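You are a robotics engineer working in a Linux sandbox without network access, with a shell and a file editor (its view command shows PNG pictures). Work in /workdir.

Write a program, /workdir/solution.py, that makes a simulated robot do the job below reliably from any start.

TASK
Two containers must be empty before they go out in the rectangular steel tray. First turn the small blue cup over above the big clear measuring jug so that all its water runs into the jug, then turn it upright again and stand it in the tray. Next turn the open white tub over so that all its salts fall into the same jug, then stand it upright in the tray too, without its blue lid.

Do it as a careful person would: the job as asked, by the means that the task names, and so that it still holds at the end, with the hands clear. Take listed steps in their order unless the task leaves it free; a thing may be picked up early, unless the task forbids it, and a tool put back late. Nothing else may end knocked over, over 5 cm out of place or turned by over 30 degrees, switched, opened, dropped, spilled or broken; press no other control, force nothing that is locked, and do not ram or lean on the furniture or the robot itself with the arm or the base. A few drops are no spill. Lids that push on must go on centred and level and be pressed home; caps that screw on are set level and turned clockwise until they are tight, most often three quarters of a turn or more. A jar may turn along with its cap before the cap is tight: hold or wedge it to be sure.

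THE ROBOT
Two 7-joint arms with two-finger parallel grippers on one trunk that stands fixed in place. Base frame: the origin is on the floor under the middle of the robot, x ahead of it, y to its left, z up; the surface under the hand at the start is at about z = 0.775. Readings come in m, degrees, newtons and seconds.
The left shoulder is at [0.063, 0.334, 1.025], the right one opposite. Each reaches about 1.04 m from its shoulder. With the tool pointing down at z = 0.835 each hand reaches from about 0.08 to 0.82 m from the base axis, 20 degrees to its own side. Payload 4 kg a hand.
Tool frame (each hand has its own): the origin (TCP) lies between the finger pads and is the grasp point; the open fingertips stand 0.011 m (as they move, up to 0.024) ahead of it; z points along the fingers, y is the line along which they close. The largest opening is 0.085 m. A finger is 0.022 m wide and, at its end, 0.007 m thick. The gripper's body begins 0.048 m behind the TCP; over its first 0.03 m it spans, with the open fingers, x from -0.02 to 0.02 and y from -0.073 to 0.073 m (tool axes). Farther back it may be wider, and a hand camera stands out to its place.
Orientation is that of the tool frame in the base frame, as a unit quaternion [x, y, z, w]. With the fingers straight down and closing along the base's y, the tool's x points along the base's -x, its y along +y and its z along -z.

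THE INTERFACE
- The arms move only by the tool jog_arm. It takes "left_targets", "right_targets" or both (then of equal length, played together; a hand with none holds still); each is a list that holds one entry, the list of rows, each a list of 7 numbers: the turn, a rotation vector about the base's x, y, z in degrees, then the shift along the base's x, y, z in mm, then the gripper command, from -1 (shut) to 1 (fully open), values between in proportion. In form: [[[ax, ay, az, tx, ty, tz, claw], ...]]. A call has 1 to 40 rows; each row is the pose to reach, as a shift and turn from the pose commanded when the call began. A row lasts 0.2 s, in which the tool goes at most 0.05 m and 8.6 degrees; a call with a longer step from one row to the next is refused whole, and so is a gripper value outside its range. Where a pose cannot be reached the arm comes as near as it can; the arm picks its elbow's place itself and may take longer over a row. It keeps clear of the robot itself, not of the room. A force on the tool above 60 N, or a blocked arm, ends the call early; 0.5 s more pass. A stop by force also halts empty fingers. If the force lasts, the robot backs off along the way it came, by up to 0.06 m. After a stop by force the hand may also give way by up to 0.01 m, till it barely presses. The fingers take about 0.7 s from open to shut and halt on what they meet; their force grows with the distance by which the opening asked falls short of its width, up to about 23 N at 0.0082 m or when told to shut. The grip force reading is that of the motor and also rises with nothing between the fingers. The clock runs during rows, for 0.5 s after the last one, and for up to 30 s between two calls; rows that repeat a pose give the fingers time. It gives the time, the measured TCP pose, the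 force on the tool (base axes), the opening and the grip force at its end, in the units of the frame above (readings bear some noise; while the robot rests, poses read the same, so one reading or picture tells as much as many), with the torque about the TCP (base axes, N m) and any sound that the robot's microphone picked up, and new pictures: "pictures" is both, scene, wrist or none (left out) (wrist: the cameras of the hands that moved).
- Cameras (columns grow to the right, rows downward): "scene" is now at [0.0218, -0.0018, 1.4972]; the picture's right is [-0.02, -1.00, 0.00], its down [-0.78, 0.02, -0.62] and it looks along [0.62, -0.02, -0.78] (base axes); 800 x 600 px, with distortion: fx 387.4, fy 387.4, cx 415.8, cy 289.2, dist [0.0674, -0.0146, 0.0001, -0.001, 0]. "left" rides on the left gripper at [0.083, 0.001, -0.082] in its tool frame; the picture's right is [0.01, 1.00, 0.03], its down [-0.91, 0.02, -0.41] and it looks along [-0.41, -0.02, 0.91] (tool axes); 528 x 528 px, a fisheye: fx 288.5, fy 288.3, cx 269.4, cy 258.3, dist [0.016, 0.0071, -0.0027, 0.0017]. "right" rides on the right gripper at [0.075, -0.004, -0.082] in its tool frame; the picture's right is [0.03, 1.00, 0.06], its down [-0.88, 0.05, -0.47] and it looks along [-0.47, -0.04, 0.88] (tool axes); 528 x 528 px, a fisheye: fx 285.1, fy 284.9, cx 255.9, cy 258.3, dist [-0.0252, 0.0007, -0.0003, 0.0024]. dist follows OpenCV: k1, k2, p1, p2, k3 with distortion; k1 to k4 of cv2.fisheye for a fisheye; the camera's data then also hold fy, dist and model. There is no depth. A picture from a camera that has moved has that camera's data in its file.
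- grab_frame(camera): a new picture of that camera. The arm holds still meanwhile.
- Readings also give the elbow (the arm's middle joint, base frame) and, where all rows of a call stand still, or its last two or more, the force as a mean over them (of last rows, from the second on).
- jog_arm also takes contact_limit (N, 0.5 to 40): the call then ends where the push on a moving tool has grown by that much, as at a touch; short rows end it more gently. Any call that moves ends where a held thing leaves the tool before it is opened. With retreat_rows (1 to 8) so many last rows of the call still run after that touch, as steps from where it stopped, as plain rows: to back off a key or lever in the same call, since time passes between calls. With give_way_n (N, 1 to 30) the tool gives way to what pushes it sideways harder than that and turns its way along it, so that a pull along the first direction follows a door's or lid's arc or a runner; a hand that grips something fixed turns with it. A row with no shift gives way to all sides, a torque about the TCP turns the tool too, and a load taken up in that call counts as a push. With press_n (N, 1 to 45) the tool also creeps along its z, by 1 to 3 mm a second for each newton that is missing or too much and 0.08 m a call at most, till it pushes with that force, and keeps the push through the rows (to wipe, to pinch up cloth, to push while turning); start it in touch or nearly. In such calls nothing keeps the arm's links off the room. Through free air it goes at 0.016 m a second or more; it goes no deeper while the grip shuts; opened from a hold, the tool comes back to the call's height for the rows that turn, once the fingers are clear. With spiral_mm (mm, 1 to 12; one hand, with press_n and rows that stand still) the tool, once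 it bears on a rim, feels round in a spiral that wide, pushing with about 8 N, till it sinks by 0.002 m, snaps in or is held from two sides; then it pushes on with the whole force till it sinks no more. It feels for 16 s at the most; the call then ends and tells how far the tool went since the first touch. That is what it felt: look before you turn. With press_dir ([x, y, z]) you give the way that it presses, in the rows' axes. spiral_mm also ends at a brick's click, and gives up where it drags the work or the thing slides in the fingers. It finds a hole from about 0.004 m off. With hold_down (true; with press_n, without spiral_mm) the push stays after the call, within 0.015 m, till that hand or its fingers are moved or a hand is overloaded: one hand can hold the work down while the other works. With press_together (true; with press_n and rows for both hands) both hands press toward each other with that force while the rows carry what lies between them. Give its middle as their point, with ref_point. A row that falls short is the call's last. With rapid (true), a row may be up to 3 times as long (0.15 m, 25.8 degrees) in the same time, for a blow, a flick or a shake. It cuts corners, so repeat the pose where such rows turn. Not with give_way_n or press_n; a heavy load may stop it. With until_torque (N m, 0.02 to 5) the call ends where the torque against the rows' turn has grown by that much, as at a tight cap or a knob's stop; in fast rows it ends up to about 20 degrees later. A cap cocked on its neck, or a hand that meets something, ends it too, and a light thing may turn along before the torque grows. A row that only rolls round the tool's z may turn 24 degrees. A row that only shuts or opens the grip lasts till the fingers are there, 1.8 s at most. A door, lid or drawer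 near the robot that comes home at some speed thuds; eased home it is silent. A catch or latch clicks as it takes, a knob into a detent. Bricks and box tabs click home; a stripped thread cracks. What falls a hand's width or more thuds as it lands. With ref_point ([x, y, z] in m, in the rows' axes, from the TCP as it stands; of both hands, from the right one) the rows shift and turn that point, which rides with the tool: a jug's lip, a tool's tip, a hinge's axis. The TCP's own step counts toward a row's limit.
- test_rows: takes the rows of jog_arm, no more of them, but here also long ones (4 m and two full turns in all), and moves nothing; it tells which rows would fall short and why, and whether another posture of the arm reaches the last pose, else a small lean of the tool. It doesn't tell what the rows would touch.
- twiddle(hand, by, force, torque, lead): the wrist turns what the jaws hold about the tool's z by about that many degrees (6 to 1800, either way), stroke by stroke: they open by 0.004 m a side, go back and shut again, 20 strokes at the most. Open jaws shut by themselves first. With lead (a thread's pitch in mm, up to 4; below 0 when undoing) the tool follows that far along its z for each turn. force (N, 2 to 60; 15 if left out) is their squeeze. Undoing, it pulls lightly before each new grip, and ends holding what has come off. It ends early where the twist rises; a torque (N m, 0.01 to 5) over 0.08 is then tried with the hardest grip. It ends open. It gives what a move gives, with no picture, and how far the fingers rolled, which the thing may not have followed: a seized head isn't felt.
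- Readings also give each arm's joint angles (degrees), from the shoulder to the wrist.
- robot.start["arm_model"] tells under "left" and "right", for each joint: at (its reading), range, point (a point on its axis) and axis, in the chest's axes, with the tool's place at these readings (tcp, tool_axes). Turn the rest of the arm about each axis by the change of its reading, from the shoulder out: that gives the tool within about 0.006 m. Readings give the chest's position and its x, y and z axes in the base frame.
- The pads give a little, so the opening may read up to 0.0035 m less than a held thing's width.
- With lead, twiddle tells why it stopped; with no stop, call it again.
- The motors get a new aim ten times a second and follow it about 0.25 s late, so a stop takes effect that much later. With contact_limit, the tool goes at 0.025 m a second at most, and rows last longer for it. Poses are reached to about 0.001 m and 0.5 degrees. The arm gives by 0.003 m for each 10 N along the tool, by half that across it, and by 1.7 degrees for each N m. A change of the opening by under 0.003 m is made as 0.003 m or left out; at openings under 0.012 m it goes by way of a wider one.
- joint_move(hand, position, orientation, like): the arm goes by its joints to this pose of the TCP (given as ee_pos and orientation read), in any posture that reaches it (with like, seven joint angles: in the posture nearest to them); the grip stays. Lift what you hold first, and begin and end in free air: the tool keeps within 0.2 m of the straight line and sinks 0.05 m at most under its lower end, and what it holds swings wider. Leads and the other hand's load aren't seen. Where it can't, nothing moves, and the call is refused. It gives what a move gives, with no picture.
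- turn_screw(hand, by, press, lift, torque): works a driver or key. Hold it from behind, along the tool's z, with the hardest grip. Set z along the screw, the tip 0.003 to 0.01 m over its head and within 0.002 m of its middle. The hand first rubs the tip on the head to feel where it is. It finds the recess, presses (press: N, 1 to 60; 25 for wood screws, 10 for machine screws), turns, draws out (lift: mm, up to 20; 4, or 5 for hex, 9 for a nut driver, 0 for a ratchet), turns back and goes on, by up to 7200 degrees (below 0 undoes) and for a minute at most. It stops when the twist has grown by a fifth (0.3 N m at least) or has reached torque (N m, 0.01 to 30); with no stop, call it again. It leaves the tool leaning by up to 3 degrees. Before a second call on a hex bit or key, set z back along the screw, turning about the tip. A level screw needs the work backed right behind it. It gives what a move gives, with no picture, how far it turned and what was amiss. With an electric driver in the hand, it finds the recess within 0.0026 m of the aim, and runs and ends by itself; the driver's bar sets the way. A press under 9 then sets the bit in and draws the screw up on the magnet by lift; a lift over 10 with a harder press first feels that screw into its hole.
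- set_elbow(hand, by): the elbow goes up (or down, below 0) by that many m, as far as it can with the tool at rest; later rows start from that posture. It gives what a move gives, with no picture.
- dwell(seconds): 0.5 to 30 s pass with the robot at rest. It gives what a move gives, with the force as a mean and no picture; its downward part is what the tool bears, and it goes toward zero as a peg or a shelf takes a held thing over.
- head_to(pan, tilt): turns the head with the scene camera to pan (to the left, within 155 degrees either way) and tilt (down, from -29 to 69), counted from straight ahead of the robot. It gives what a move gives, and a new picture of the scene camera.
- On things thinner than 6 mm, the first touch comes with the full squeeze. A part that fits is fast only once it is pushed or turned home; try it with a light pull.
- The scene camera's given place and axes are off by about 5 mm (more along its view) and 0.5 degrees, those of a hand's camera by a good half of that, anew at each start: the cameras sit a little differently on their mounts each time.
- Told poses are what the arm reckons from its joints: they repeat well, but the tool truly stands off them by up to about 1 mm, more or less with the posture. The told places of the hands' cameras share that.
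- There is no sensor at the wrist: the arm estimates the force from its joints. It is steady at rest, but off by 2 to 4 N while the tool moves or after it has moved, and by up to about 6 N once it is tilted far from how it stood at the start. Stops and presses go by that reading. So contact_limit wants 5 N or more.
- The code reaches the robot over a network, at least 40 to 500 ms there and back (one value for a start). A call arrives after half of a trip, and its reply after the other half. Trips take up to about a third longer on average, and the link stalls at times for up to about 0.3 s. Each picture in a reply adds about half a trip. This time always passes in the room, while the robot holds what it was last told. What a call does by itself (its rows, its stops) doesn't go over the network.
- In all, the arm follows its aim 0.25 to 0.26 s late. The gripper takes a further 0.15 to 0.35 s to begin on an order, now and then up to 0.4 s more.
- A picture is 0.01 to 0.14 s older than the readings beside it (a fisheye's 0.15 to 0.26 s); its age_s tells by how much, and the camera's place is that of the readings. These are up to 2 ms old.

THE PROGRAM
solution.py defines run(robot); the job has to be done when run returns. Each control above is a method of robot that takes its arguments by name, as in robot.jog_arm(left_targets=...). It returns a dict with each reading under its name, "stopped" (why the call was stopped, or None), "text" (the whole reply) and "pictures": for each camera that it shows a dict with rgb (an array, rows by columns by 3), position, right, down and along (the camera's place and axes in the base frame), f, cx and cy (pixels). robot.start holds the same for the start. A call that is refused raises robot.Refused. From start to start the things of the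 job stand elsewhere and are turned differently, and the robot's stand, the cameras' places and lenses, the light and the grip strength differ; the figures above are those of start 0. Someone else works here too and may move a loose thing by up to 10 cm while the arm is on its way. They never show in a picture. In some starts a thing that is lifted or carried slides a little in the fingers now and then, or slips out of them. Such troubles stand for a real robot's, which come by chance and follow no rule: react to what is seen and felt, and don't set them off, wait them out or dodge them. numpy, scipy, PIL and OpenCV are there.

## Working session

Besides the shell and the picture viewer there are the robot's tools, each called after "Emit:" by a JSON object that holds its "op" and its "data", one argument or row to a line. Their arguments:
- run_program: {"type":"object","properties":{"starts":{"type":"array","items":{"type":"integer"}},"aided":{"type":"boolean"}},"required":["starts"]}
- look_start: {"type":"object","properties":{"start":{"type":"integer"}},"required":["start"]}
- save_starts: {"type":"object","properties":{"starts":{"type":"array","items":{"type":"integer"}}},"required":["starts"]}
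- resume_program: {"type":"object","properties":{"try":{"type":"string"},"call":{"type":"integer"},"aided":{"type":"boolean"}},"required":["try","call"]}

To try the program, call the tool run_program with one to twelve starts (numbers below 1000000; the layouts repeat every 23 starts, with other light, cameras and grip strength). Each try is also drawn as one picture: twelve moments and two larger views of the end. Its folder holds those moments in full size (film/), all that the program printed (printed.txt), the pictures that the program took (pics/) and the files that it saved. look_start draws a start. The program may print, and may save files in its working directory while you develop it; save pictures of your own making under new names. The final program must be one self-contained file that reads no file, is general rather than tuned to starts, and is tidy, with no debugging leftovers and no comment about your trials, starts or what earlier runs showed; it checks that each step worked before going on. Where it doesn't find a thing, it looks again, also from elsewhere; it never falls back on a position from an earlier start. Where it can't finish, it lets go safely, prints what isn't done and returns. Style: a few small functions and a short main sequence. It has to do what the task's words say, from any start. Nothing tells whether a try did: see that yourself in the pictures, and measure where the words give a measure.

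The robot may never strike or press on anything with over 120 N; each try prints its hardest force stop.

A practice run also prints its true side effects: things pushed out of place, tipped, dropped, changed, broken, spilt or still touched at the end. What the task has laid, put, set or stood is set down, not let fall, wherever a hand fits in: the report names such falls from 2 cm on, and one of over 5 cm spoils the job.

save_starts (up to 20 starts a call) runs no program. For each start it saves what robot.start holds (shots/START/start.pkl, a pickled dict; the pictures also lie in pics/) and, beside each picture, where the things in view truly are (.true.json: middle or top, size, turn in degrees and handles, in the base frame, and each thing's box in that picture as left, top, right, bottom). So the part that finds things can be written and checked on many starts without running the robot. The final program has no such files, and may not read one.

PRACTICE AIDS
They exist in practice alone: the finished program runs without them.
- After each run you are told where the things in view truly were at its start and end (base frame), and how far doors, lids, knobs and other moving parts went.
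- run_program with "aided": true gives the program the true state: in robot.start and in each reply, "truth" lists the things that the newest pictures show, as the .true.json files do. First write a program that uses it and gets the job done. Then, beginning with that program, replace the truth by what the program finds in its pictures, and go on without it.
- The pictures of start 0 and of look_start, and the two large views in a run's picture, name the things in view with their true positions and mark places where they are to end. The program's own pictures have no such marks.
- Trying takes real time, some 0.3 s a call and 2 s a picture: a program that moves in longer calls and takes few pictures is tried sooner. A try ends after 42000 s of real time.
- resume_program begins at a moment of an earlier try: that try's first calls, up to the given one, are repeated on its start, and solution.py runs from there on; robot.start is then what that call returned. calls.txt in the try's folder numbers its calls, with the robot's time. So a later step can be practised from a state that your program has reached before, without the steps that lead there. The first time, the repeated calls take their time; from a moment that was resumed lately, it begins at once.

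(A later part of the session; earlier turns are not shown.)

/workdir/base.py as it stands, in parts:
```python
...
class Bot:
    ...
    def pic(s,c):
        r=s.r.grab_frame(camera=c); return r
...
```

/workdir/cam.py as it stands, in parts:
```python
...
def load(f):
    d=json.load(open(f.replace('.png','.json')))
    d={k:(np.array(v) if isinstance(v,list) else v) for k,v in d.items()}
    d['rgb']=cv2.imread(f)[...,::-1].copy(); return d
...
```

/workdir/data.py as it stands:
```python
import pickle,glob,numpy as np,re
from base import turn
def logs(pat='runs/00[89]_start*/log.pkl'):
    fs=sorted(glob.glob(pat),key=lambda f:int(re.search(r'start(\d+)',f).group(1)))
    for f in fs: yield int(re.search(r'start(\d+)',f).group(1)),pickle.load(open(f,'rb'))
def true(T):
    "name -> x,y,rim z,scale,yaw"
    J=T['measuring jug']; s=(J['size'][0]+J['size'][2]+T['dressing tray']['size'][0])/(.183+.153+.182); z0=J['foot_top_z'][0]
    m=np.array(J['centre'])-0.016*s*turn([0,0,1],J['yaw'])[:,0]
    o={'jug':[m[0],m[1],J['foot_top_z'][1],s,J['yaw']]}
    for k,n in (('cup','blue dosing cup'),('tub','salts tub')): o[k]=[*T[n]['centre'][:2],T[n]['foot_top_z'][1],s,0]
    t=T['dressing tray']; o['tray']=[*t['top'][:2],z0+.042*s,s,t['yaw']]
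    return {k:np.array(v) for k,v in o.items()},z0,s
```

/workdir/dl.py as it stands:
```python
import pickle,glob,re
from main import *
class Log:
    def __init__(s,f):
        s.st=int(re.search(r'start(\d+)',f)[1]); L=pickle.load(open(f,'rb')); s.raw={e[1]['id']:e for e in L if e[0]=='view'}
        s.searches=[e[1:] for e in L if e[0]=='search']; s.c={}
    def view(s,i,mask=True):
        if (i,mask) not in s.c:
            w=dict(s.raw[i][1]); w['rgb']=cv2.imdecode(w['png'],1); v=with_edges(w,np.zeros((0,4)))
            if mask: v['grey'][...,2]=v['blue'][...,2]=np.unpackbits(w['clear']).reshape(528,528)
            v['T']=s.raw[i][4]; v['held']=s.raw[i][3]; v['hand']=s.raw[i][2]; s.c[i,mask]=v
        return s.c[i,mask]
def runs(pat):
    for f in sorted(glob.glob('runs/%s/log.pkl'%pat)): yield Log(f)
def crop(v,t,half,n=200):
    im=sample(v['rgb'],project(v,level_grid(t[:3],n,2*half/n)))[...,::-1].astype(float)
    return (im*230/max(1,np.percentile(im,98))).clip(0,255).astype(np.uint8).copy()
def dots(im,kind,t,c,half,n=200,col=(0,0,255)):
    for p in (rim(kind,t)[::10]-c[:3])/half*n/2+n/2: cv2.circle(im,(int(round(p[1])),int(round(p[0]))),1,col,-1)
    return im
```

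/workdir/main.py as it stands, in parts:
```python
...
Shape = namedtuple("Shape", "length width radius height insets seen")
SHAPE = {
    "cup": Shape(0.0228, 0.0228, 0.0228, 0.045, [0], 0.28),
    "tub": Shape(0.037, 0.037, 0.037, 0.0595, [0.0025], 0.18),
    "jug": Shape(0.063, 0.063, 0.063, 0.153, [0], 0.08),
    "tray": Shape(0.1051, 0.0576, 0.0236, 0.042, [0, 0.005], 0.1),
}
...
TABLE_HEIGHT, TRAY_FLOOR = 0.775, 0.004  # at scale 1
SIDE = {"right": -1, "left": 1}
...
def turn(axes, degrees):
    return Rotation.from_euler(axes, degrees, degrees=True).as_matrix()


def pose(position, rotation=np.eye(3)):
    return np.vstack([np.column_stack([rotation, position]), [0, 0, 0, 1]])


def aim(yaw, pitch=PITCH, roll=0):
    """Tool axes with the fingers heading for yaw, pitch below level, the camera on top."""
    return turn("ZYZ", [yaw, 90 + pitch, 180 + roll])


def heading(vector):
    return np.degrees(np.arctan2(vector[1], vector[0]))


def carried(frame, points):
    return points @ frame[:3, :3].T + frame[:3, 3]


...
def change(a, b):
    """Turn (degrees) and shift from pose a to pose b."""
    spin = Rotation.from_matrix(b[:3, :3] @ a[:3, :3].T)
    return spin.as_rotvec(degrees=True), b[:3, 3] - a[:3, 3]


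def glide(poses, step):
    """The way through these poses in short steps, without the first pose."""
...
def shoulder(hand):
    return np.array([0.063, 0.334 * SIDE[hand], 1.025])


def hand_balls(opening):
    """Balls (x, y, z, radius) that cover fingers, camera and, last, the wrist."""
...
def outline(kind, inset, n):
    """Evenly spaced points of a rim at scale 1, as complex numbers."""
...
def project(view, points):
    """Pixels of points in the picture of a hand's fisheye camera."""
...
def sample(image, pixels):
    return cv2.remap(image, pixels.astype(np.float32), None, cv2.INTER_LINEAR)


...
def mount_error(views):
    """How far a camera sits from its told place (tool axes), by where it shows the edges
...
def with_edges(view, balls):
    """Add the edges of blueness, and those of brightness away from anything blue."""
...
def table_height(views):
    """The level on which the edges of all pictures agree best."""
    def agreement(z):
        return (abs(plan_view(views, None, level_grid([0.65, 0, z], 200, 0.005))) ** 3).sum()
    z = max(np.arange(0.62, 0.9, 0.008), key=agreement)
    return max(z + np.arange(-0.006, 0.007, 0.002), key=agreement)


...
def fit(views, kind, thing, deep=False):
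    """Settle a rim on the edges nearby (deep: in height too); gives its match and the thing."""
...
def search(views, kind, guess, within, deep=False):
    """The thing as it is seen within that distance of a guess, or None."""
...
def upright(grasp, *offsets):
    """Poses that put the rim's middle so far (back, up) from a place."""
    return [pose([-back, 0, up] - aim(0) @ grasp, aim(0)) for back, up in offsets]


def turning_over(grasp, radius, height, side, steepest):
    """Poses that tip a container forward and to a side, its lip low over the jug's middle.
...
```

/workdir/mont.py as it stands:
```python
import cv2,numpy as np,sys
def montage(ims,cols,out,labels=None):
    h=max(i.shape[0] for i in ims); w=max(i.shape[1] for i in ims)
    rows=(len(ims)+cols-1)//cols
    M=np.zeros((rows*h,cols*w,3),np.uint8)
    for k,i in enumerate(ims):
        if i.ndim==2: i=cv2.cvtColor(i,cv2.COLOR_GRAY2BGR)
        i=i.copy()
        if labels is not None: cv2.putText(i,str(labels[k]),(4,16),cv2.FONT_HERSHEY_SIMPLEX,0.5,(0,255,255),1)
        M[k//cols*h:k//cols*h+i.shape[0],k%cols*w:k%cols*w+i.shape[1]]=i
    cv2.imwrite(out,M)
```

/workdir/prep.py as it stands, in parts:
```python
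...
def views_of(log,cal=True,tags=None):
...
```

```bash
cd /workdir && cat prep.py && cat > t17.py <<'E'
import sys,time
from prep import *
import dl
def cases():
    for L in dl.runs('011_start*'):
        V=[L.view(i) for i in range(10)]
        T,z0,s=true(V[-1]['T']); yield L.st,V,T,z0,s
    for st,log in logs('runs/0[01][890]_start*/log.pkl'):
        T,z0,s=true([e for e in log[1:] if e[0]=='near'][-1][4])
        A,m=views_of(log); yield st,[v for v in A if v['tag'] in('park','near')],T,z0,s
if __name__=='__main__':
  R=[]
  for st,V,T,z0,s in cases():
    t0=time.process_time(); z=table_height(V); t1=time.process_time()-t0; sg=z/TABLE_HEIGHT; r=[z-z0,(sg-s)/10]
    for k in ('cup','tub','jug','tray'):
        g=np.array([*T[k][:2],z+SHAPE[k].height*sg,sg,T[k][4]])
        q,t=fit(V,k,fit(V,k,g)[1],True); r.append(t[2]-SHAPE[k].height*sg-z0)
    R.append(r); print(st,(1000*np.array(r)).round(1),'%.1f'%t1,flush=True)
  R=1000*np.array(R); print(np.median(R,0).round(1),R.std(0).round(1)); np.save('R.npy',R)
E
python3 t17.py | sed 's/  */ /g' | paste - - 
```

```text
from main import *
from data import logs,true
def tool_of(now,h): return pose(now[h+'_ee_pos'],Rotation.from_quat(now[h+'_orientation']).as_matrix())
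def balls_of(now):
    out=[]
    for h in SIDE:
        X=tool_of(now,h); b=hand_balls(now[h+'_opening']); b[:,:3]=carried(X,b[:,:3]); out.append(b)
        w=b[-1,:3]; e=np.array(now[h+'_elbow'])
        for a,c in ((w,e),(e,shoulder(h))):
            out.append(np.c_[np.linspace(a,c,8),np.full(8,.05)])
    return np.vstack(out)
def views_of(log,cal=True,tags=None):
    ent=[e for e in log[1:]]
    mount={}
    for h in SIDE:
        E=[e for e in ent if e[1]==h and e[0] in('park','near')]
        mount[h]=mount_error([{k:np.array(v) if isinstance(v,list) else v for k,v in e[2].items()} for e in E],tool_of(E[-1][3],h))*cal
    out=[]
    for tag,cam,pic,now,T in ent:
        if tags and tag not in tags or cam=='scene': continue
        v={k:np.array(v) if isinstance(v,list) else v for k,v in pic.items()}
        if cam in SIDE: v['position']=v['position']+tool_of(now,cam)[:3,:3]@mount[cam]
        v=with_edges(v,balls_of(now)); v.update(tag=tag,cam=cam,T=T,now=now); out.append(v)
    return out,mount
6 [ 1. 0. 0.7 1.5 3. -0.6] 3.8	69 [ 1. 0.1 -3.7 -3.1 -1.9 0.2] 3.7
7 [ 0. 0. -2.8 -1. 0.2 2. ] 3.7	70 [ 0. 0.3 -3.2 0.4 -1.8 -0.4] 3.7
71 [ 1. -0.4 -0.2 -2.1 1.8 -2. ] 3.0	72 [ 0. 0.3 -3.4 -3.6 -1.5 -1.8] 3.0
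73 [ 1. -1.2 -4.2 -2.9 1.6 0.6] 3.1	74 [-2. 0. -5. -2.3 -1.7 -1.9] 3.4
77 [ 0. -1.4 -1.2 0.4 0.8 0.3] 3.4	78 [ 5. 0.6 -0.2 1. -0.9 2.4] 3.5
79 [-2. -0.7 -4.5 -2.3 -0.4 0.7] 3.8	80 [ 1. -0.7 -0.5 0.3 1.9 -1.4] 3.8Traceback (most recent call last):
  File "/workdir/t17.py", line 13, in <module>
    for st,V,T,z0,s in cases():
                       ~~~~~^^
  File "/workdir/t17.py", line 10, in cases
    A,m=views_of(log); yield st,[v for v in A if v['tag'] in('park','near')],T,z0,s
        ~~~~~~~~^^^^^
  File "/workdir/prep.py", line 17, in views_of
    mount[h]=mount_error([{k:np.array(v) if isinstance(v,list) else v for k,v in e[2].items()} for e in E],tool_of(E[-1][3],h))*cal
             ~~~~~~~~~~~^^^^^^^^^^^^^^^^^^^^^^^^^^^^^^^^^^^^^^^^^^^^^^^^^^^^^^^^^^^^^^^^^^^^^^^^^^^^^^^^^^^^^^^^^^^^^^^^^^^^^^^
TypeError: mount_error() takes 1 positional argument but 2 were given
```

```bash
cd /workdir && cat > prep.py <<'E'
from main import *
from data import logs,true
def tool_of(now,h): return pose(now[h+'_ee_pos'],Rotation.from_quat(now[h+'_orientation']).as_matrix())
def views_of(log,tags=None):
    V=[dict({k:np.array(v) if isinstance(v,list) else v for k,v in pic.items()},tag=tag,cam=cam,T=T,now=now,tool=tool_of(now,cam)) for tag,cam,pic,now,T in log[1:] if cam in SIDE]
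    mount={h:mount_error([v for v in V if v['cam']==h and v['tag'] in('park','near')]) for h in SIDE}
    for v in V: v['position']=v['position']+v['tool'][:3,:3]@mount[v['cam']]
    return [with_edges(v,hand_balls(.085)) for v in V if not tags or v['tag'] in tags],mount
E
python3 t17.py | sed 's/  */ /g' | tail -n +13 | paste - - 
```

```text
0 [ 1. 0.1 -4.1 -3.5 1.7 0.5] 2.4	1 [ 2. 0.6 -2.9 -0.7 -2.3 -1.9] 2.2
2 [-1. -0.6 -3. -4.2 0.3 -2. ] 2.4	3 [-2. 0.1 -5. -8.8 -1.9 -1.3] 2.4
4 [ 3. -1. 0.2 1.6 2.3 2.6] 2.3	5 [ 4. 0.8 -2.1 -1. -1.7 3.2] 2.4
6 [5. 0.6 2.4 3.5 3.2 3.9] 1.7	7 [ 2. 0.3 -1. 0.4 0.4 1.8] 1.8
8 [ 6. -0.7 -1.5 0.9 -2.5 7.6] 1.7	9 [ 3. 0.4 0.4 2. -0.8 2.4] 1.8
10 [ 4. 0.1 -1.9 0.8 0.4 1.9] 2.4	11 [-1. -1. -2.2 -1.7 -0.9 -5.8] 2.4
12 [ 4. 1. -1.3 -2.9 -0.9 -0.3] 2.2	13 [-3. -1.9 -3.1 -2.9 1.2 -1.5] 2.3
14 [ 1. 1. 0.4 1.2 -0.6 -4.6] 2.2	15 [ 1. 0.6 -2.7 -2.2 -2.4 -1.7] 2.1
16 [ 0. -0.4 -3. -2.2 -1.2 -0.2] 2.2	17 [ 3. -1.2 -0.5 1.1 3.4 6.9] 2.1
18 [-2. -0.8 -2.2 -0.9 2.6 2.4] 2.1	19 [ 5. -0.7 -3.4 1.4 1.1 5. ] 2.1
20 [-2. 0.2 -4.3 -2.5 -3. -2.4] 2.1	21 [ 5. -0.3 1.7 4. 2.6 -2.6] 2.2
22 [-3. -0.2 -2.8 0.1 -0.6 -1.6] 1.9	24 [ 4. 0.8 -2.7 -3.4 -1.3 -1.2] 2.5
26 [ 2. 0.6 -2.7 -9.5 -2.4 0.3] 3.8	27 [ 1. -1.2 1.4 1.8 3.7 5.4] 3.8
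28 [ 2. 0.5 -1.7 -0.5 -1.9 -1.3] 3.2	29 [-1. -0.2 -2.3 -1.2 0.6 -1.7] 3.7
30 [ 2. 0.3 -1.8 -0.8 -0.8 -0.6] 3.7	33 [ 2. -0.2 -1.2 0.4 -0.2 -0.8] 3.5
34 [ 5. -0.2 -0.3 0.5 8.1 0.7] 3.4	36 [-1. -1.6 -3.6 -0.5 0.7 2.1] 3.4
37 [ 1. 1. -3. -1. -4.3 -3.8] 3.5	38 [ 1. 0.6 -2.6 -1.6 -2.4 -2. ] 3.5
42 [-1. -1.4 -4.5 -2.2 0.8 1.5] 3.5	57 [ 5. -0.2 -0.5 1.9 3.6 0.1] 2.1
[ 1. 0. -2.2 -0.9 -0.3 -0.2] [2.4 0.7 1.8 2.6 2.3 2.7]	
```

```bash
cd /workdir && for s in 73 7 70; do grep -E 'OPTIONS|test|#(34|35|39|40|41|48|49|50|51) ' runs/011_start$s/notes.txt | tail -n +9 | grep -v ' [12] \[' | head -8 | sed 's/, /,/g; s/jog_arm//' | cut -c1-260; echo; done; grep -E 'OPTIONS|test|#(9[0-9]|10[0-9]) ' runs/011_start78/notes.txt | awk '$1>165' | grep -v ' [12] \[' | sed 's/, /,/g; s/jog_arm//' | cut -c1-260; for s in 6 74 77 79 80 71; do grep -E ' (left|right) (3[3-9]|40) ' runs/011_start$s/notes.txt | sed 's/, /,/g; s/jog_arm//' | awk -v s=$s '{print s,$3,$4,$5,$6,$8}'; done
```

```text
  66.5 #34  left 19 [0.3002,-0.2888,0.8004] [43,53,-31,105,-24,-19,50] E [0.31,0.1,1.28] 0.0852 0.0 [-0.6,3.5,-3.2] 
  69.6 OPTIONS left cup jug [('0.19',-90),('0.19',-96),('0.20',-96)]
  69.6 test every row is in reach
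  77.1 #39  left 28 [0.4079,0.2487,1.0013] [-52,24,-40,111,-31,65,120] E [0.16,0.47,1.41] 0.0436 13.2 [-1.6,2.8,-2.2] 
  84.6 #48  left 5 [0.4207,0.1371,0.9673] [-33,24,-42,114,-32,47,110] E [0.2,0.43,1.41] 0.0436 13.5 [0.4,3.7,-3.1] 
  91.7 #49  left 37 [0.4087,0.1008,1.0098] [-42,118,-131,123,71,62,175] E [0.32,0.59,0.83] 0.0436 13.3 [-1.2,5.8,-4.0] stopped in row 33 (left hand): the arm was blocked (upper arm on something outside); the commanded p

  68.6 #34  left 19 [0.2609,-0.3017,0.8281] [44,51,-33,104,-27,-15,56] E [0.3,0.11,1.29] 0.0851 0.1 [-1.2,-0.8,-1.8] 
  71.5 OPTIONS left cup jug [('0.09',-84),('0.09',-84),('0.10',-90)]
  71.5 test every row is in reach
  79.0 #39  left 27 [0.4414,0.1834,1.035] [-14,14,-3,110,-48,69,118] E [0.16,0.36,1.43] 0.0445 11.5 [-0.1,-2.1,-2.3] 
  87.2 #48  left 5 [0.4722,0.0741,1.0011] [1,19,-8,106,-47,52,107] E [0.2,0.33,1.42] 0.0445 12.0 [-1.0,-0.7,-1.6] 
  94.7 #49  left 37 [0.4598,0.0436,1.0687] [-37,114,-123,120,80,40,175] E [0.36,0.58,0.86] 0.0445 12.3 [-3.4,1.2,-3.2] stopped in row 35 (left hand): the arm was blocked (upper arm on something outside); the commanded p

  65.3 #34  left 19 [0.4658,-0.273,0.8185] [37,54,-24,92,-31,-8,55] E [0.33,0.13,1.27] 0.0852 0.0 [-1.8,2.4,0.6] 
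  67.8 OPTIONS left cup jug [('0.00',-66),('0.01',-66),('0.02',-72)]
  67.8 test every row is in reach
  74.5 #39  left 24 [0.5057,0.1689,1.0248] [-11,14,-6,112,-55,51,106] E [0.16,0.36,1.43] 0.0436 11.3 [-1.4,1.5,0.5] 
  81.8 #48  left 5 [0.5655,0.0751,0.99] [5,24,-6,100,-47,41,92] E [0.23,0.32,1.41] 0.0436 11.2 [-0.2,2.7,0.5] 
  89.8 #49  left 37 [0.5585,0.046,1.0795] [-34,68,-55,118,73,-57,175] E [0.38,0.56,1.18] 0.0436 11.4 [-0.3,2.2,0.0] 
  92.4 #50 dwell left 0 [0.5587,0.0461,1.0795] [-34,68,-55,118,73,-57,175] E [0.38,0.56,1.18] 0.0436 11.4 [-0.4,2.2,-0.1] 
 101.6 #51  left 40 [0.5221,0.1336,0.9957] [23,20,31,113,110,-57,-63] E [0.2,0.28,1.42] 0.0436 11.3 [-1.7,0.9,1.7] 

 166.1 OPTIONS left tub jug [('-0.04',-60),('-0.04',-60),('-0.02',-54)]
 166.1 test left hand would fall short: row 18,19 (row 18: joint 7 at its end (1 is at the shoulder); short by 0.001 m and 18.0 degrees; another posture of the arm reaches the last pose)
 166.1 test every row is in reach
 176.3 #91  left 3 [0.5524,0.0847,0.9198] [-17,34,-36,114,-65,14,112] E [0.28,0.41,1.37] 0.0664 34.2 [-2.2,0.1,0.5] 
 182.8 #97  left 5 [0.6014,0.043,0.9151] [3,35,-16,100,-48,23,91] E [0.3,0.32,1.37] 0.0664 33.8 [-1.3,0.6,-0.9] 
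 190.9 #98  left 37 [0.5913,0.0077,0.997] [-5,65,-20,114,57,-90,175] E [0.44,0.37,1.2] 0.0664 33.8 [1.0,-0.2,2.5] 
 193.7 #99 dwell left 0 [0.5915,0.0078,0.9969] [-5,65,-20,114,57,-90,175] E [0.44,0.37,1.2] 0.0664 33.7 [1.0,-0.2,2.6] 
 203.4 #100  left 40 [0.552,0.0836,0.9212] [33,31,35,116,88,-51,-53] E [0.25,0.21,1.38] 0.0664 33.7 [-1.0,-0.8,-0.2] 
 205.6 OPTIONS left tub tray [('1.22',-126),('1.24',-120),('1.29',-114)]
 205.6 test every row is in reach
 210.9 #105  left 17 [0.3076,0.3678,0.8986] [-6,38,35,108,151,-87,3] E [0.32,0.36,1.35] 0.0664 33.8 [-0.5,0.7,1.9] 
 215.0 #108  left 4 [0.2829,0.3349,0.8299] [-4,45,33,117,145,-75,10] E [0.36,0.36,1.32] 0.0664 33.8 [-1.1,1.1,2.0] 
6 left 39 [0.8441,0.0407,0.9901] [25,70,19,82,-175,81,-7] [0.42,0.16,1.16]
6 left 40 [0.8139,0.0295,0.8992] [18,51,0,70,-28,15,29] [0.38,0.23,1.29]
6 left 39 [0.8482,0.0427,0.9904] [21,69,12,81,-171,80,-2] [0.43,0.19,1.17]
6 left 40 [0.8176,0.0156,0.9018] [-4,66,-60,67,-96,-35,134] [0.44,0.37,1.2]
74 right 37 [0.5441,0.0246,1.0816] [-25,70,-57,114,72,-55,175] [0.41,-0.51,1.17]
74 right 40 [0.5158,-0.0668,0.9961] [31,22,31,109,109,-57,-65] [0.2,-0.25,1.41]
74 left 37 [0.5515,0.0519,1.0812] [5,50,8,115,-113,108,-2] [0.38,0.31,1.29]
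74 left 40 [0.5198,0.133,1.0007] [-5,21,-4,108,-57,52,110] [0.21,0.35,1.42]
77 left 36 [0.6507,-0.1561,0.9849] [44,66,15,97,-174,93,-2] [0.34,0.06,1.19]
77 left 40 [0.5854,-0.0829,0.8943] [0,53,-56,102,-70,-26,103] [0.39,0.34,1.28]
77 left 36 [0.654,-0.1542,0.9855] [44,67,16,97,-175,92,-3] [0.34,0.06,1.19]
77 left 40 [0.59,-0.0894,0.8983] [-1,55,-60,100,-75,-29,110] [0.4,0.35,1.27]
79 right 37 [0.6688,0.0823,0.9788] [39,68,21,101,-170,100,-8] [0.37,-0.09,1.18]
79 right 40 [0.6021,0.0093,0.8866] [-1,44,-39,107,-44,-9,75] [0.35,-0.35,1.33]
79 left 37 [0.6736,0.0961,0.9786] [2,65,0,108,-135,103,8] [0.44,0.32,1.2]
79 left 40 [0.6094,0.1623,0.888] [-31,44,-48,112,-39,1,89] [0.31,0.49,1.33]
80 right 39 [0.8762,-0.0716,0.9907] [19,70,9,77,-175,76,1] [0.44,-0.2,1.16]
80 right 40 [0.8467,-0.0553,0.8971] [-2,63,-49,64,-106,-30,134] [0.43,-0.35,1.22]
80 right 39 [0.8702,-0.078,0.9902] [12,69,-1,79,-169,76,8] [0.45,-0.25,1.17]
80 right 40 [0.8493,-0.0476,0.9157] [-1,62,-49,61,-109,-32,137] [0.43,-0.35,1.22]
71 right 37 [0.7466,0.0574,1.0678] [39,60,28,95,-171,85,-16] [0.35,-0.1,1.23]
71 right 40 [0.6747,-0.0046,0.9825] [27,32,10,92,-60,22,70] [0.26,-0.23,1.38]
71 left 36 [0.7556,0.0779,1.0676] [25,55,18,105,-170,90,-6] [0.38,0.18,1.26]
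71 left 40 [0.6769,0.1191,0.9835] [2,28,-15,100,-28,9,43] [0.26,0.33,1.4]
```

```bash
cd /workdir && sed -n 49p runs/011_start73/calls.txt | cut -c1-300; ls shots | head -3; python3 - <<'E'
import pickle,numpy as np,glob
d=pickle.load(open(sorted(glob.glob('shots/*/start.pkl'))[0],'rb'))
m=d['arm_model']['left']
print(m)
print(d['arm_model']['right']['joints'] if 'joints' in m else '')
E
grep -l "arm_model" *.py
```

```text
49 91.7 s jog_arm
0
1
10
{'at': [33.3, 0.42, 4.33, 76.94, 0.03, 102.67, 151.11], 'range': [[-175.0, 175.0], [-126.0, 126.0], [-175.0, 175.0], [2.0, 145.0], [-175.0, 175.0], [-117.0, 117.0], [-175.0, 175.0]], 'point': [[0.06, 0.33, -0.1284], [0.063, 0.3345, 0.0], [0.0677, 0.339, 0.2104], [0.0659, 0.3325, 0.4207], [0.2408, 0.2284, 0.4664], [0.3311, 0.1782, 0.4895], [0.331, 0.1783, 0.3221]], 'axis': [[0.0, 0.0, -1.0], [0.549, 0.8358, 0.0], [0.0061, -0.004, 1.0], [0.4843, 0.8749, 0.0006], [0.8536, -0.4727, 0.2189], [0.4842, 0.8749, 0.0011], [0.0001, 0.0012, -1.0]], 'slides': [False, False, False, False, False, False, False], 'tcp': [0.3311, 0.1784, 0.18], 'tool_axes': [[-1.0, 0.0013, -0.0001], [0.0013, 1.0, 0.0012], [0.0001, 0.0012, -1.0]]}
```

```bash
cd /workdir && cat > fk.py <<'E'
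import pickle
from main import *
M=pickle.load(open('shots/0/start.pkl','rb'))['arm_model']
def fk(q,h='left'):
    m=M[h]; X=np.eye(4)
    for a,p,ax,v in zip(m['at'],m['point'],m['axis'],q):
        R=Rotation.from_rotvec(np.array(ax)*(v-a),degrees=True).as_matrix(); X=X@pose(p-R@p,R)
    return pose([0,0,1.0247])@X@pose(m['tcp'],np.array(m['tool_axes']).T)
def ypr(X):
    y,p,r=Rotation.from_matrix(X[:3,:3]).as_euler('ZYZ',degrees=True); return np.round([y,p-90,(r%360)-180])
if __name__=='__main__':
    for n,h,q in [(73,'left',[-42,118,-131,123,71,62,175]),(7,'left',[-37,114,-123,120,80,40,175]),(70,'left',[-34,68,-55,118,73,-57,175]),(78,'left',[-5,65,-20,114,57,-90,175]),(78,'left',[17,63,12,114,-135,113,2]),(69,'left',[52,57,33,106,-175,91,-17]),(74,'right',[-25,70,-57,114,72,-55,175]),(74,'left',[5,50,8,115,-113,108,-2]),(79,'right',[39,68,21,101,-170,100,-8]),(6,'left',[25,70,19,82,-175,81,-7])]:
        X=fk(q,h); print(n,h,X[:3,3].round(3),ypr(X))
    g=[.01,0,.008]@aim(0)
    for st in (90,60,52,45):
        print(st,' '.join('%d/%d'%tuple(ypr(X)[1:]) for X in turning_over(g,.0228,.045,-1,st)))
E
python3 fk.py
```

```text
73 left [0.405 0.098 1.012] [-90.  11. 158.]
7 left [0.461 0.038 1.067] [-84.  -1. 161.]
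70 left [0.565 0.048 1.075] [-65. -16. 166.]
78 left [0.597 0.01  0.995] [-59. -16. 167.]
78 left [0.596 0.016 0.999] [ -60.  -18. -168.]
69 left [ 0.648 -0.12   1.082] [ -48.  -18. -166.]
74 right [0.548 0.027 1.078] [  72.  -17. -166.]
74 left [0.552 0.051 1.085] [ -73.  -17. -165.]
79 right [0.671 0.084 0.981] [ 48. -17. 166.]
6 left [0.848 0.048 0.996] [ -30.  -17. -166.]
90 50/4 55/9 60/16 65/25 69/37 71/52 72/71 71/90 69/106 65/118 60/126 55/133 50/138 45/142 40/146 34/148 28/151 23/153 17/155 11/157 6/159 0/161 -6/163 -11/165 -17/167
60 50/4 55/9 60/17 60/32 60/44 60/56 60/68 60/81 60/94 60/109 60/126 55/133 50/138 45/142 40/146 34/148 28/151 23/153 17/155 11/157 6/159 0/161 -6/163 -11/165 -17/167
52 50/4 52/15 52/25 52/35 52/45 52/55 52/65 52/75 52/86 52/98 52/110 52/125 50/138 45/142 40/146 34/148 28/151 23/153 17/155 11/157 6/159 0/161 -6/163 -11/165 -17/167
45 45/8 45/17 45/26 45/34 45/43 45/52 45/61 45/70 45/80 45/90 45/101 45/112 45/126 45/142 40/146 34/148 28/151 23/153 17/155 11/157 6/159 0/161 -6/163 -11/165 -17/167
```

```bash
cd /workdir && cat >> fk.py <<'E'
LO,HI=np.array(M['left']['range']).T
def fkj(q,h='left'):
    m=M[h]; X=np.eye(4); A=[];P=[]
    Rs=Rotation.from_rotvec(np.array(m['axis'])*(np.array(q)-m['at'])[:,None],degrees=True).as_matrix()
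    for p,ax,R in zip(np.array(m['point']),m['axis'],Rs):
        A.append(X[:3,:3]@ax); P.append(X[:3,:3]@p+X[:3,3]); Y=np.eye(4); Y[:3,:3]=R; Y[:3,3]=p-R@p; X=X@Y
    X=X@pose(m['tcp'],np.array(m['tool_axes']).T); A=np.array(A);P=np.array(P)
    J=np.vstack([np.cross(A,X[:3,3]-P).T,A.T]); X[2,3]+=1.0247
    return X,J,P+[0,0,1.0247]
def follow(q,way,h='left',W=np.ones(7),pull=None):
    q=np.array(q,float); out=[]
    for G in glide([fk(q,h),*way],0.03):
        for it in range(4):
            X,J,P=fkj(q,h); sp,sh=change(X,G); e=np.r_[sh,np.radians(sp)]*(0.5 if it<2 else 1)
            Jw=J*W; Ji=W[:,None]*(Jw.T@np.linalg.inv(Jw@Jw.T+1e-4*np.eye(6)))
            dq=np.degrees(Ji@e)
            if pull: dq+=(np.eye(7)-Ji@J)@pull(q)
            q=np.clip(q+dq,LO,HI)
        out.append((q.copy(),P[3]))
    return out
E
cat > t18.py <<'E'
from fk import *
import glob,re
# compare min-norm following with logged straight moves
pairs=[]
for f in sorted(glob.glob('runs/011_*/notes.txt')):
    prev=None
    for l in open(f):
        m=re.search(r'#\d+ (\w+) (left|right) (\d+) \[.*?\] \[(.*?)\]',l)
        if not m: continue
        q=np.array(eval(m[4]),float); q+=0.5*np.sign(q)
        if prev is not None and prev[0]==m[2] and m[1]=='jog_arm' and 3<int(m[3])<14: pairs.append((m[2],prev[1],q))
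        prev=m[2],q
pairs=pairs[::3]
for h,a,b in pairs[:22]:
    c=follow(a,[fk(b,h)],h)[-1][0]; print(a.round(),(b-a).round(),'resid',(b-c).round())
E
python3 t18.py | sed 's/  */ /g; s/\.//g'
```

```text
[ 32 -12 44 82 -18 86 50] [ 8 33 -12 -4 3 -19 -35] resid [ 0 0 1 0 -0 0 0]
[ 48 -4 16 102 0 74 12] [-10 -12 18 7 6 3 7] resid [ 2 -0 1 0 1 0 -1]
[ 22 22 34 76 -20 68 24] [ 28 -26 -19 25 20 5 -13] resid [-0 0 -0 -0 -0 0 0]
[ 18 44 4 88 -74 14 82] [ 13 13 20 -23 12 12 -36] resid [-0 -0 -1 -0 1 -0 -0]
[-44 68 -44 110 -8 -14 70] [ 0 -9 -1 1 -3 6 -4] resid [ 0 -0 0 0 1 0 -1]
[ 10 46 -10 84 -34 8 48] [ 15 10 18 -22 -2 12 -20] resid [-0 -0 -0 -0 1 -0 -1]
[-62 92 -80 102 -74 -38 164] [ 0 -6 -5 1 -8 -3 1] resid [-0 0 -0 -0 0 -0 0]
[ 34 -12 44 82 -18 86 50] [ 7 33 -12 -4 2 -19 -33] resid [-0 -0 -0 -0 0 -0 -0]
[ 48 -4 16 102 0 72 12] [ -9 -13 18 8 6 3 5] resid [ 3 -1 2 0 1 0 -1]
[ 22 22 34 76 -20 68 24] [ 27 -26 -19 25 20 6 -13] resid [-1 0 -1 -0 -0 0 0]
[ 46 26 22 102 -72 24 80] [ 9 11 13 -19 15 13 -30] resid [ 1 0 1 0 -1 1 1]
[-38 32 16 124 -52 64 160] [ -9 -6 5 -12 12 18 -7] resid [-1 -0 -1 -0 0 -0 -0]
[ 52 14 18 96 -28 28 30] [-21 6 -4 -8 -15 10 25] resid [ 1 0 1 0 -1 0 0]
[ 54 14 20 96 -30 28 34] [-23 6 -5 -8 -14 10 22] resid [-1 -0 -1 -0 1 -0 -0]
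[-46 22 24 118 -32 84 160] [ 1 6 -4 10 -8 -15 7] resid [-1 -0 -1 -0 0 -0 -0]
[-74 20 -12 118 -26 78 148] [ -1 -12 1 -15 -2 23 -10] resid [ 1 -0 1 0 -0 0 0]
[ 22 22 36 76 -20 68 26] [ 26 -26 -21 25 19 6 -14] resid [-2 0 -2 -0 -0 0 0]
[ 46 22 40 78 -20 66 18] [-20 1 4 -1 -5 2 9] resid [-1 -0 -1 -0 0 -0 -0]
[ 54 28 -16 102 -34 10 50] [ -7 15 -12 3 4 -19 4] resid [ 0 -0 0 0 1 0 -1]
[ 40 20 30 78 -16 66 16] [-18 1 6 -1 -5 2 8] resid [ 0 0 0 0 -0 0 0]
[ 32 -12 44 82 -18 86 50] [ 8 33 -12 -4 2 -20 -33] resid [ 0 0 1 0 -0 0 0]
[ 48 -4 16 102 0 72 12] [-10 -12 18 7 6 4 8] resid [ 2 -0 1 0 1 0 -1]
```

```bash
cd /workdir && cat > lay.py <<'E'
import pickle
from t17 import *
out={}
for L in dl.runs('011_start*'): out[L.st]=true(L.raw[9][4])
for st,log in logs('runs/0[01][890]_start*/log.pkl'): out[st]=true([e for e in log[1:] if e[0]=='near'][-1][4])
pickle.dump(out,open('layouts.pkl','wb'))
seen=set()
for st,(T,z,s) in sorted(out.items(),key=lambda a:a[0]%23):
    if st%23 in seen: continue
    seen.add(st%23); print(st%23,'%.2f'%z,*['%s %.2f %.2f'%(k,*T[k][:2]) for k in T],int(T['tray'][4]))
E
python3 lay.py; cat >> fk.py <<'E'
def elbow_up(q,h='left'):
    q=np.array(q,float); G=fk(q,h)
    for i in range(200):
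        X,J,P=fkj(q,h); n=np.linalg.svd(J)[2][-1]; g=fkj(q+n,h)[2][3][2]-fkj(q-n,h)[2][3][2]
        if abs(g)<6e-5: break
        q2=q+1.5*np.sign(g)*n
        if (q2<LO).any() or (q2>HI).any(): break
        q=follow(q2,[G],h)[-1][0]
    return q
E
cat > t19.py <<'E'
from fk import *
g=[.002,0,.016]@aim(0); park=[33,-12,44,81,-18,85,50]
for jug in ([.42,.09,.93],[.47,0,.86],[.47,0,.99],[.6,0,.86],[.6,.15,.93],[.66,-.15,.93],[.78,.08,.93]):
    jug=np.array(jug); hd=heading(jug-shoulder('left'))
    for st in (90,52):
        line='%s %d'%(jug,st)
        for off in (0,-10,-20,-30,-40,-50):
            F=pose(jug,turn('Z',hd+off)); far,near=F@upright(g,(.14,.11),(.1,.09)); W=list(F@list(turning_over(g,.037,.06,1,st)))
            q=elbow_up(follow(park,[far])[-1][0]); o=follow(q,[near,*W]); Q=np.array([a for a,b in o]); E=np.array([b for a,b in o])
            line+=' | q4 %3d q5 %4d q6 %3d..%3d q7 %4d v%2d e%.2f'%(Q[:,3].min(),Q[-1,4],Q[:,5].min(),Q[:,5].max(),Q[-1,6],abs(np.diff(Q,axis=0)).max(),E[:,2].min())
        print(line.replace('q4 ','').replace('q5 ','').replace('q6 ','').replace('q7 ',''))
E
python3 t19.py
```

```text
0 0.78 jug 0.66 -0.13 cup 0.42 -0.15 tub 0.36 -0.39 tray 0.34 0.36 18
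1 0.78 jug 0.57 0.03 cup 0.47 -0.28 tub 0.24 -0.33 tray 0.28 0.22 -90
2 0.77 jug 0.76 0.07 cup 0.64 -0.06 tub 0.58 -0.40 tray 0.60 0.43 -142
3 0.78 jug 0.34 -0.03 cup 0.56 -0.18 tub 0.30 -0.36 tray 0.36 0.35 150
4 0.76 jug 0.41 0.10 cup 0.30 -0.30 tub 0.44 -0.11 tray 0.39 0.32 106
5 0.79 jug 0.55 0.04 cup 0.28 -0.02 tub 0.28 -0.19 tray 0.31 0.43 -62
6 0.71 jug 0.86 0.03 cup 0.75 -0.14 tub 0.59 -0.35 tray 0.68 0.36 89
7 0.79 jug 0.46 0.03 cup 0.26 -0.31 tub 0.27 -0.06 tray 0.28 0.46 6
8 0.70 jug 0.66 -0.17 cup 0.46 -0.17 tub 0.47 -0.26 tray 0.43 0.25 31
9 0.71 jug 0.61 -0.00 cup 0.34 -0.14 tub 0.23 -0.13 tray 0.29 0.30 12
10 0.70 jug 0.67 0.09 cup 0.76 -0.33 tub 0.71 -0.15 tray 0.60 0.35 96
11 0.71 jug 0.89 -0.06 cup 0.73 -0.35 tub 0.63 -0.11 tray 0.60 0.31 113
12 0.76 jug 0.58 0.06 cup 0.52 -0.19 tub 0.26 -0.17 tray 0.36 0.20 -127
13 0.75 jug 0.46 -0.27 cup 0.35 -0.30 tub 0.26 -0.24 tray 0.41 0.29 -152
14 0.69 jug 0.68 -0.07 cup 0.68 -0.29 tub 0.59 -0.29 tray 0.77 0.30 -98
15 0.77 jug 0.56 0.01 cup 0.47 -0.35 tub 0.74 -0.22 tray 0.62 0.38 -75
16 0.71 jug 0.51 -0.12 cup 0.44 -0.35 tub 0.27 -0.40 tray 0.43 0.21 87
17 0.70 jug 0.42 -0.03 cup 0.31 -0.32 tub 0.44 -0.22 tray 0.34 0.32 -76
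18 0.78 jug 0.45 -0.08 cup 0.30 -0.11 tub 0.38 -0.33 tray 0.31 0.28 84
19 0.76 jug 0.77 0.03 cup 0.50 -0.30 tub 0.45 -0.23 tray 0.46 0.38 47
20 0.69 jug 0.56 0.07 cup 0.33 0.00 tub 0.28 -0.09 tray 0.36 0.32 89
21 0.68 jug 0.56 -0.01 cup 0.43 -0.30 tub 0.55 -0.16 tray 0.58 0.32 -114
22 0.71 jug 0.80 0.12 cup 0.51 -0.03 tub 0.47 -0.31 tray 0.47 0.28 -5
[0.42 0.09 0.93] 90 | 107    0 -117.. 46 -175 v53 e1.18 | 108   50 -100.. 44  -90 v32 e1.08 | 109 -112  15.. 98   55 v33 e1.22 | 110  -97  34..117   31 v22 e1.28 | 110  -91  44..117   19 v18 e1.29 | 108  -84  49..106    9 v14 e1.30
[0.42 0.09 0.93] 52 | 125 -175   5..117  -12 v48 e1.17 | 126   46 -95.. 34  -86 v39 e1.04 | 125 -110  19..105   52 v30 e1.24 | 124  -97  31..117   31 v15 e1.28 | 121  -91  42..117   19 v10 e1.29 | 116  -84  49..106    9 v 8 e1.30
[0.47 0.   0.86] 90 |  98   -4 -117.. 40 -175 v41 e1.14 | 102 -156  24..117   11 v28 e1.13 | 102 -126  21..117   30 v31 e1.20 | 102 -116  29..117   21 v23 e1.22 | 101 -105  37..112   14 v18 e1.23 | 100  -96  46..109    5 v14 e1.22
[0.47 0.   0.86] 52 | 117    9 -117..  2 -158 v14 e1.14 | 119 -141  21..117   32 v19 e1.16 | 117 -125  18..117   31 v20 e1.20 | 115 -113  25..112   25 v14 e1.22 | 112 -102  34..104   16 v10 e1.22 | 107  -94  44..104    5 v 7 e1.22
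[0.47 0.   0.99] 90 |  83    3 -115.. 59 -163 v12 e1.35 |  85 -151   6..109   21 v51 e1.35 |  86 -134  26..108   11 v22 e1.36 |  88 -125  47..117   -5 v16 e1.33 |  86 -110  54..110   -5 v14 e1.34 |  85 -100  61..107  -11 v12 e1.33
[0.47 0.   0.99] 52 | 104    3 -115.. 27 -162 v12 e1.35 | 105 -152   8..110   20 v46 e1.35 | 105 -134  26..108   10 v21 e1.36 | 103 -124  44..117   -5 v10 e1.34 | 100 -110  50..109   -4 v 9 e1.34 |  96 -100  58..105  -10 v 7 e1.33
[0.6  0.   0.86] 90 |  75 -175 -46..116   15 v12 e1.22 |  79 -175   4..117  -13 v33 e1.19 |  80 -151  21..117   -1 v26 e1.21 |  80 -132  31..111    2 v19 e1.22 |  79 -118  40..105   -1 v15 e1.22 |  77 -107  50..103   -9 v12 e1.20
[0.6  0.   0.86] 52 |  97 -175 -11..116   15 v12 e1.22 |  98 -173   4..117   -8 v27 e1.20 |  97 -147  21..114    4 v16 e1.22 |  95 -128  30..105    6 v12 e1.22 |  91 -114  39..100    0 v 8 e1.22 |  86 -104  48.. 99   -8 v 7 e1.20
[0.6  0.15 0.93] 90 |  84 -175   0..117  -21 v29 e1.24 |  86 -175  19..117  -22 v21 e1.23 |  87 -149  38..117   -7 v18 e1.26 |  87 -126  37..114    2 v18 e1.29 |  86 -112  45..107    0 v15 e1.29 |  84 -103  55..106   -8 v13 e1.28
[0.6  0.15 0.93] 52 | 105 -175   0..117  -20 v29 e1.24 | 106 -172  19..117  -17 v15 e1.25 | 105 -147  38..117   -4 v11 e1.27 | 102 -125  35..112    4 v12 e1.29 |  98 -111  43..104    0 v 9 e1.29 |  94 -101  52..103   -7 v 7 e1.28
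[ 0.66 -0.15  0.93] 90 |   7   18 -77.. 89 -124 v27 e1.17 |  18 -170  19.. 88   -8 v24 e1.22 |  21 -150  31.. 86   -5 v16 e1.23 |  22 -132  43.. 86   -8 v12 e1.23 |  19 -116  53.. 89  -17 v11 e1.22 |  12 -103  63.. 94  -29 v10 e1.18
[ 0.66 -0.15  0.93] 52 |  59 -175  10.. 84  -14 v43 e1.23 |  60 -173  19.. 89  -14 v20 e1.25 |  59 -152  31.. 88   -9 v14 e1.26 |  55 -134  43.. 84  -10 v10 e1.25 |  49 -119  55.. 83  -19 v 7 e1.22 |  41 -107  65.. 84  -30 v 7 e1.19
[0.78 0.08 0.93] 90 |  16   19 -77.. 85 -122 v34 e1.17 |  23 -171  19.. 89  -10 v22 e1.23 |  26 -150  30.. 87   -5 v15 e1.24 |  26 -133  43.. 84   -8 v13 e1.24 |  24 -117  53.. 87  -17 v11 e1.22 |  19 -105  64.. 91  -29 v10 e1.19
[0.78 0.08 0.93] 52 |  61 -175  10.. 85  -14 v42 e1.23 |  62 -173  19.. 90  -15 v19 e1.25 |  60 -152  30.. 89   -9 v14 e1.26 |  57 -134  43.. 86  -10 v10 e1.25 |  52 -119  54.. 83  -18 v 7 e1.23 |  44 -107  65.. 85  -30 v 7 e1.19
```

```bash
cd /workdir && cat > held.py <<'E'
import sys
from dl import *
import main
N={'cup':'blue dosing cup','tub':'salts tub'}
def canon(v):
    F=pose([0,0,0],aim(0))@np.linalg.inv(v['tool'])
    return dict(v,position=carried(F,v['position']),**{a:F[:3,:3]@v[a] for a in('right','down','along')}),F
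def cases(kind,pat='011_start*'):
    for L in runs(pat):
        n=0
        for ids,k,guess,within,deep,b,q,t in L.searches:
            if deep and k==kind:
                v,F=canon(L.view(ids[0],False)); T=v['T'][N[kind]]; s=b[3]
                top=np.array([*T['centre'][:2],T['centre'][2]+SHAPE[kind].height*s/2])
                yield L.st,n,v,s,carried(F,top),T.get('tilt',0); n+=1
E
cat > t20.py <<'E'
from held import *
C=list(cases('cup'))
for a,b in ((.0228,.0228),(.0235,.0222),(.024,.022),(.0243,.0217),(.0246,.0214)):
    SHAPE['cup']=SHAPE['cup']._replace(length=a,width=b,radius=b); outline.cache_clear(); R=[]
    for st,n,v,s,t,tilt in C:
        q,x=max((fit([v],'cup',np.array([*t+[0,0,dz],s,0]),True) for dz in(-.004,0,.004)),key=itemgetter(0)); R.append([q,*1000*(x[:3]-t)])
    R=np.array(R); print(a,b,'q',R[:,0].min().round(2),R[:,0].mean().round(2),'err',R[:,1:].mean(0).round(1),R[:,1:].std(0).round(1),R[:,3].min().round(1),R[:,3].max().round(1))
C=list(cases('tub'))
SHAPE['floor']=Shape(.0335,.0335,.0335,0,[0],.1); line=''
for st,n,v,s,t,tilt in C:
    t=t-[0,0,.053*s]; x=search([v],'floor',np.array([*t,s,0]),.02,True); q=fit([v],'floor',x,True)[0]
    line+=('\n%d '%st if n==0 else '')+'q%.2f %s t%d | '%(q,(1000*(x[:3]-t)).round(1),tilt)
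print(line)
E
python3 t20.py
```

```text
0.0228 0.0228 q 0.5 0.67 err [-0.3 -0.1 -1.7] [0.8 0.9 1.2] -4.1 1.2
0.0235 0.0222 q 0.61 0.78 err [-0.  -0.2 -3. ] [0.8 0.9 1.3] -5.6 -0.2
0.024 0.022 q 0.51 0.71 err [ 0.2 -0.2 -4.4] [0.8 0.9 1.3] -7.1 -1.8
0.0243 0.0217 q 0.16 0.61 err [ 0.3 -0.2 -5.1] [0.7 0.8 2.5] -7.9 8.8
0.0246 0.0214 q 0.29 0.52 err [ 0.5 -0.3 -6.1] [0.8 0.9 2. ] -8.9 1.6

6 q0.39 [-0.   0.3  6. ] t0 | q0.38 [ 1.  -1.2 14.6] t0 | q0.66 [-0.1  0.2  1.5] t0 | q0.63 [-0.2  0.5  1.1] t0 | 
69 q0.52 [ 0.   0.8 18.6] t0 | q0.41 [-0.8 -0.9 13.5] t0 | q0.62 [2.3 0.2 0.4] t2 | q0.60 [1.2 0.6 0.1] t3 | 
71 q0.41 [-0.3 -1.3  9.1] t0 | q0.52 [ 1.6 -0.3 10. ] t3 | q0.73 [ 0.8 -1.   5.2] t1 | q0.72 [-0.  -0.4  5.4] t1 | 
74 q0.34 [-0.2  1.1  6.3] t0 | q0.34 [-0.8 -1.6 13.4] t3 | q0.67 [2.5 0.5 0.6] t5 | q0.62 [ 2.7 -1.1  0.4] t5 | 
77 q0.39 [-0.8  0.8  6.8] t0 | q0.53 [-0.8  0.9 20.5] t0 | q0.71 [-0.9  1.1  2.1] t0 | q0.66 [-0.3 -0.3  3.5] t0 | 
78 q0.47 [0.2 0.1 4.3] t0 | q0.38 [ 0.7 -0.8  5.5] t1 | q0.72 [ 1.  -0.3  0.1] t1 | q0.77 [-0.1  0.7  0.3] t1 | 
79 q0.34 [-1.2  0.4  6.6] t0 | q0.44 [-1.  -0.  19.5] t1 | q0.68 [-0.6  0.5  2.9] t1 | q0.65 [-1.2 -0.2  2.6] t1 | 
80 q0.38 [-0.4 -2.2 13.2] t0 | q0.37 [-1.8 -1.4 12.1] t0 | q0.72 [ 0.8 -1.   2.1] t0 | q0.70 [-0.2 -0.6  2.7] t0 | 
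```

```bash
cd /workdir && cat > t21.py <<'E'
from held import *
from mont import montage
ims=[];lab=[]
for st,n,v,s,t,tilt in cases('tub'):
    if n==2: continue
    a=np.linspace(0,2*np.pi,420); r=np.linspace(.042,.016,150)*s
    g=t+np.dstack([r[:,None]*np.cos(a),r[:,None]*np.sin(a),0*r[:,None]*a])
    im=sample(v['rgb'],project(v,g))[...,::-1].astype(float); im=(255*(im/np.percentile(im,99)).clip(0,1)**.8).astype(np.uint8).copy()
    for rr in(.037,.0345): y=int((.042-rr)/.026*149); im[y,::30]=(0,0,255); im[y,1::30]=(0,0,255)
    ims.append(im); lab.append('%d:%d'%(st,n))
montage(ims,3,'v/a.png',lab)
E
python3 t21.py
```

```text
(no output)
```

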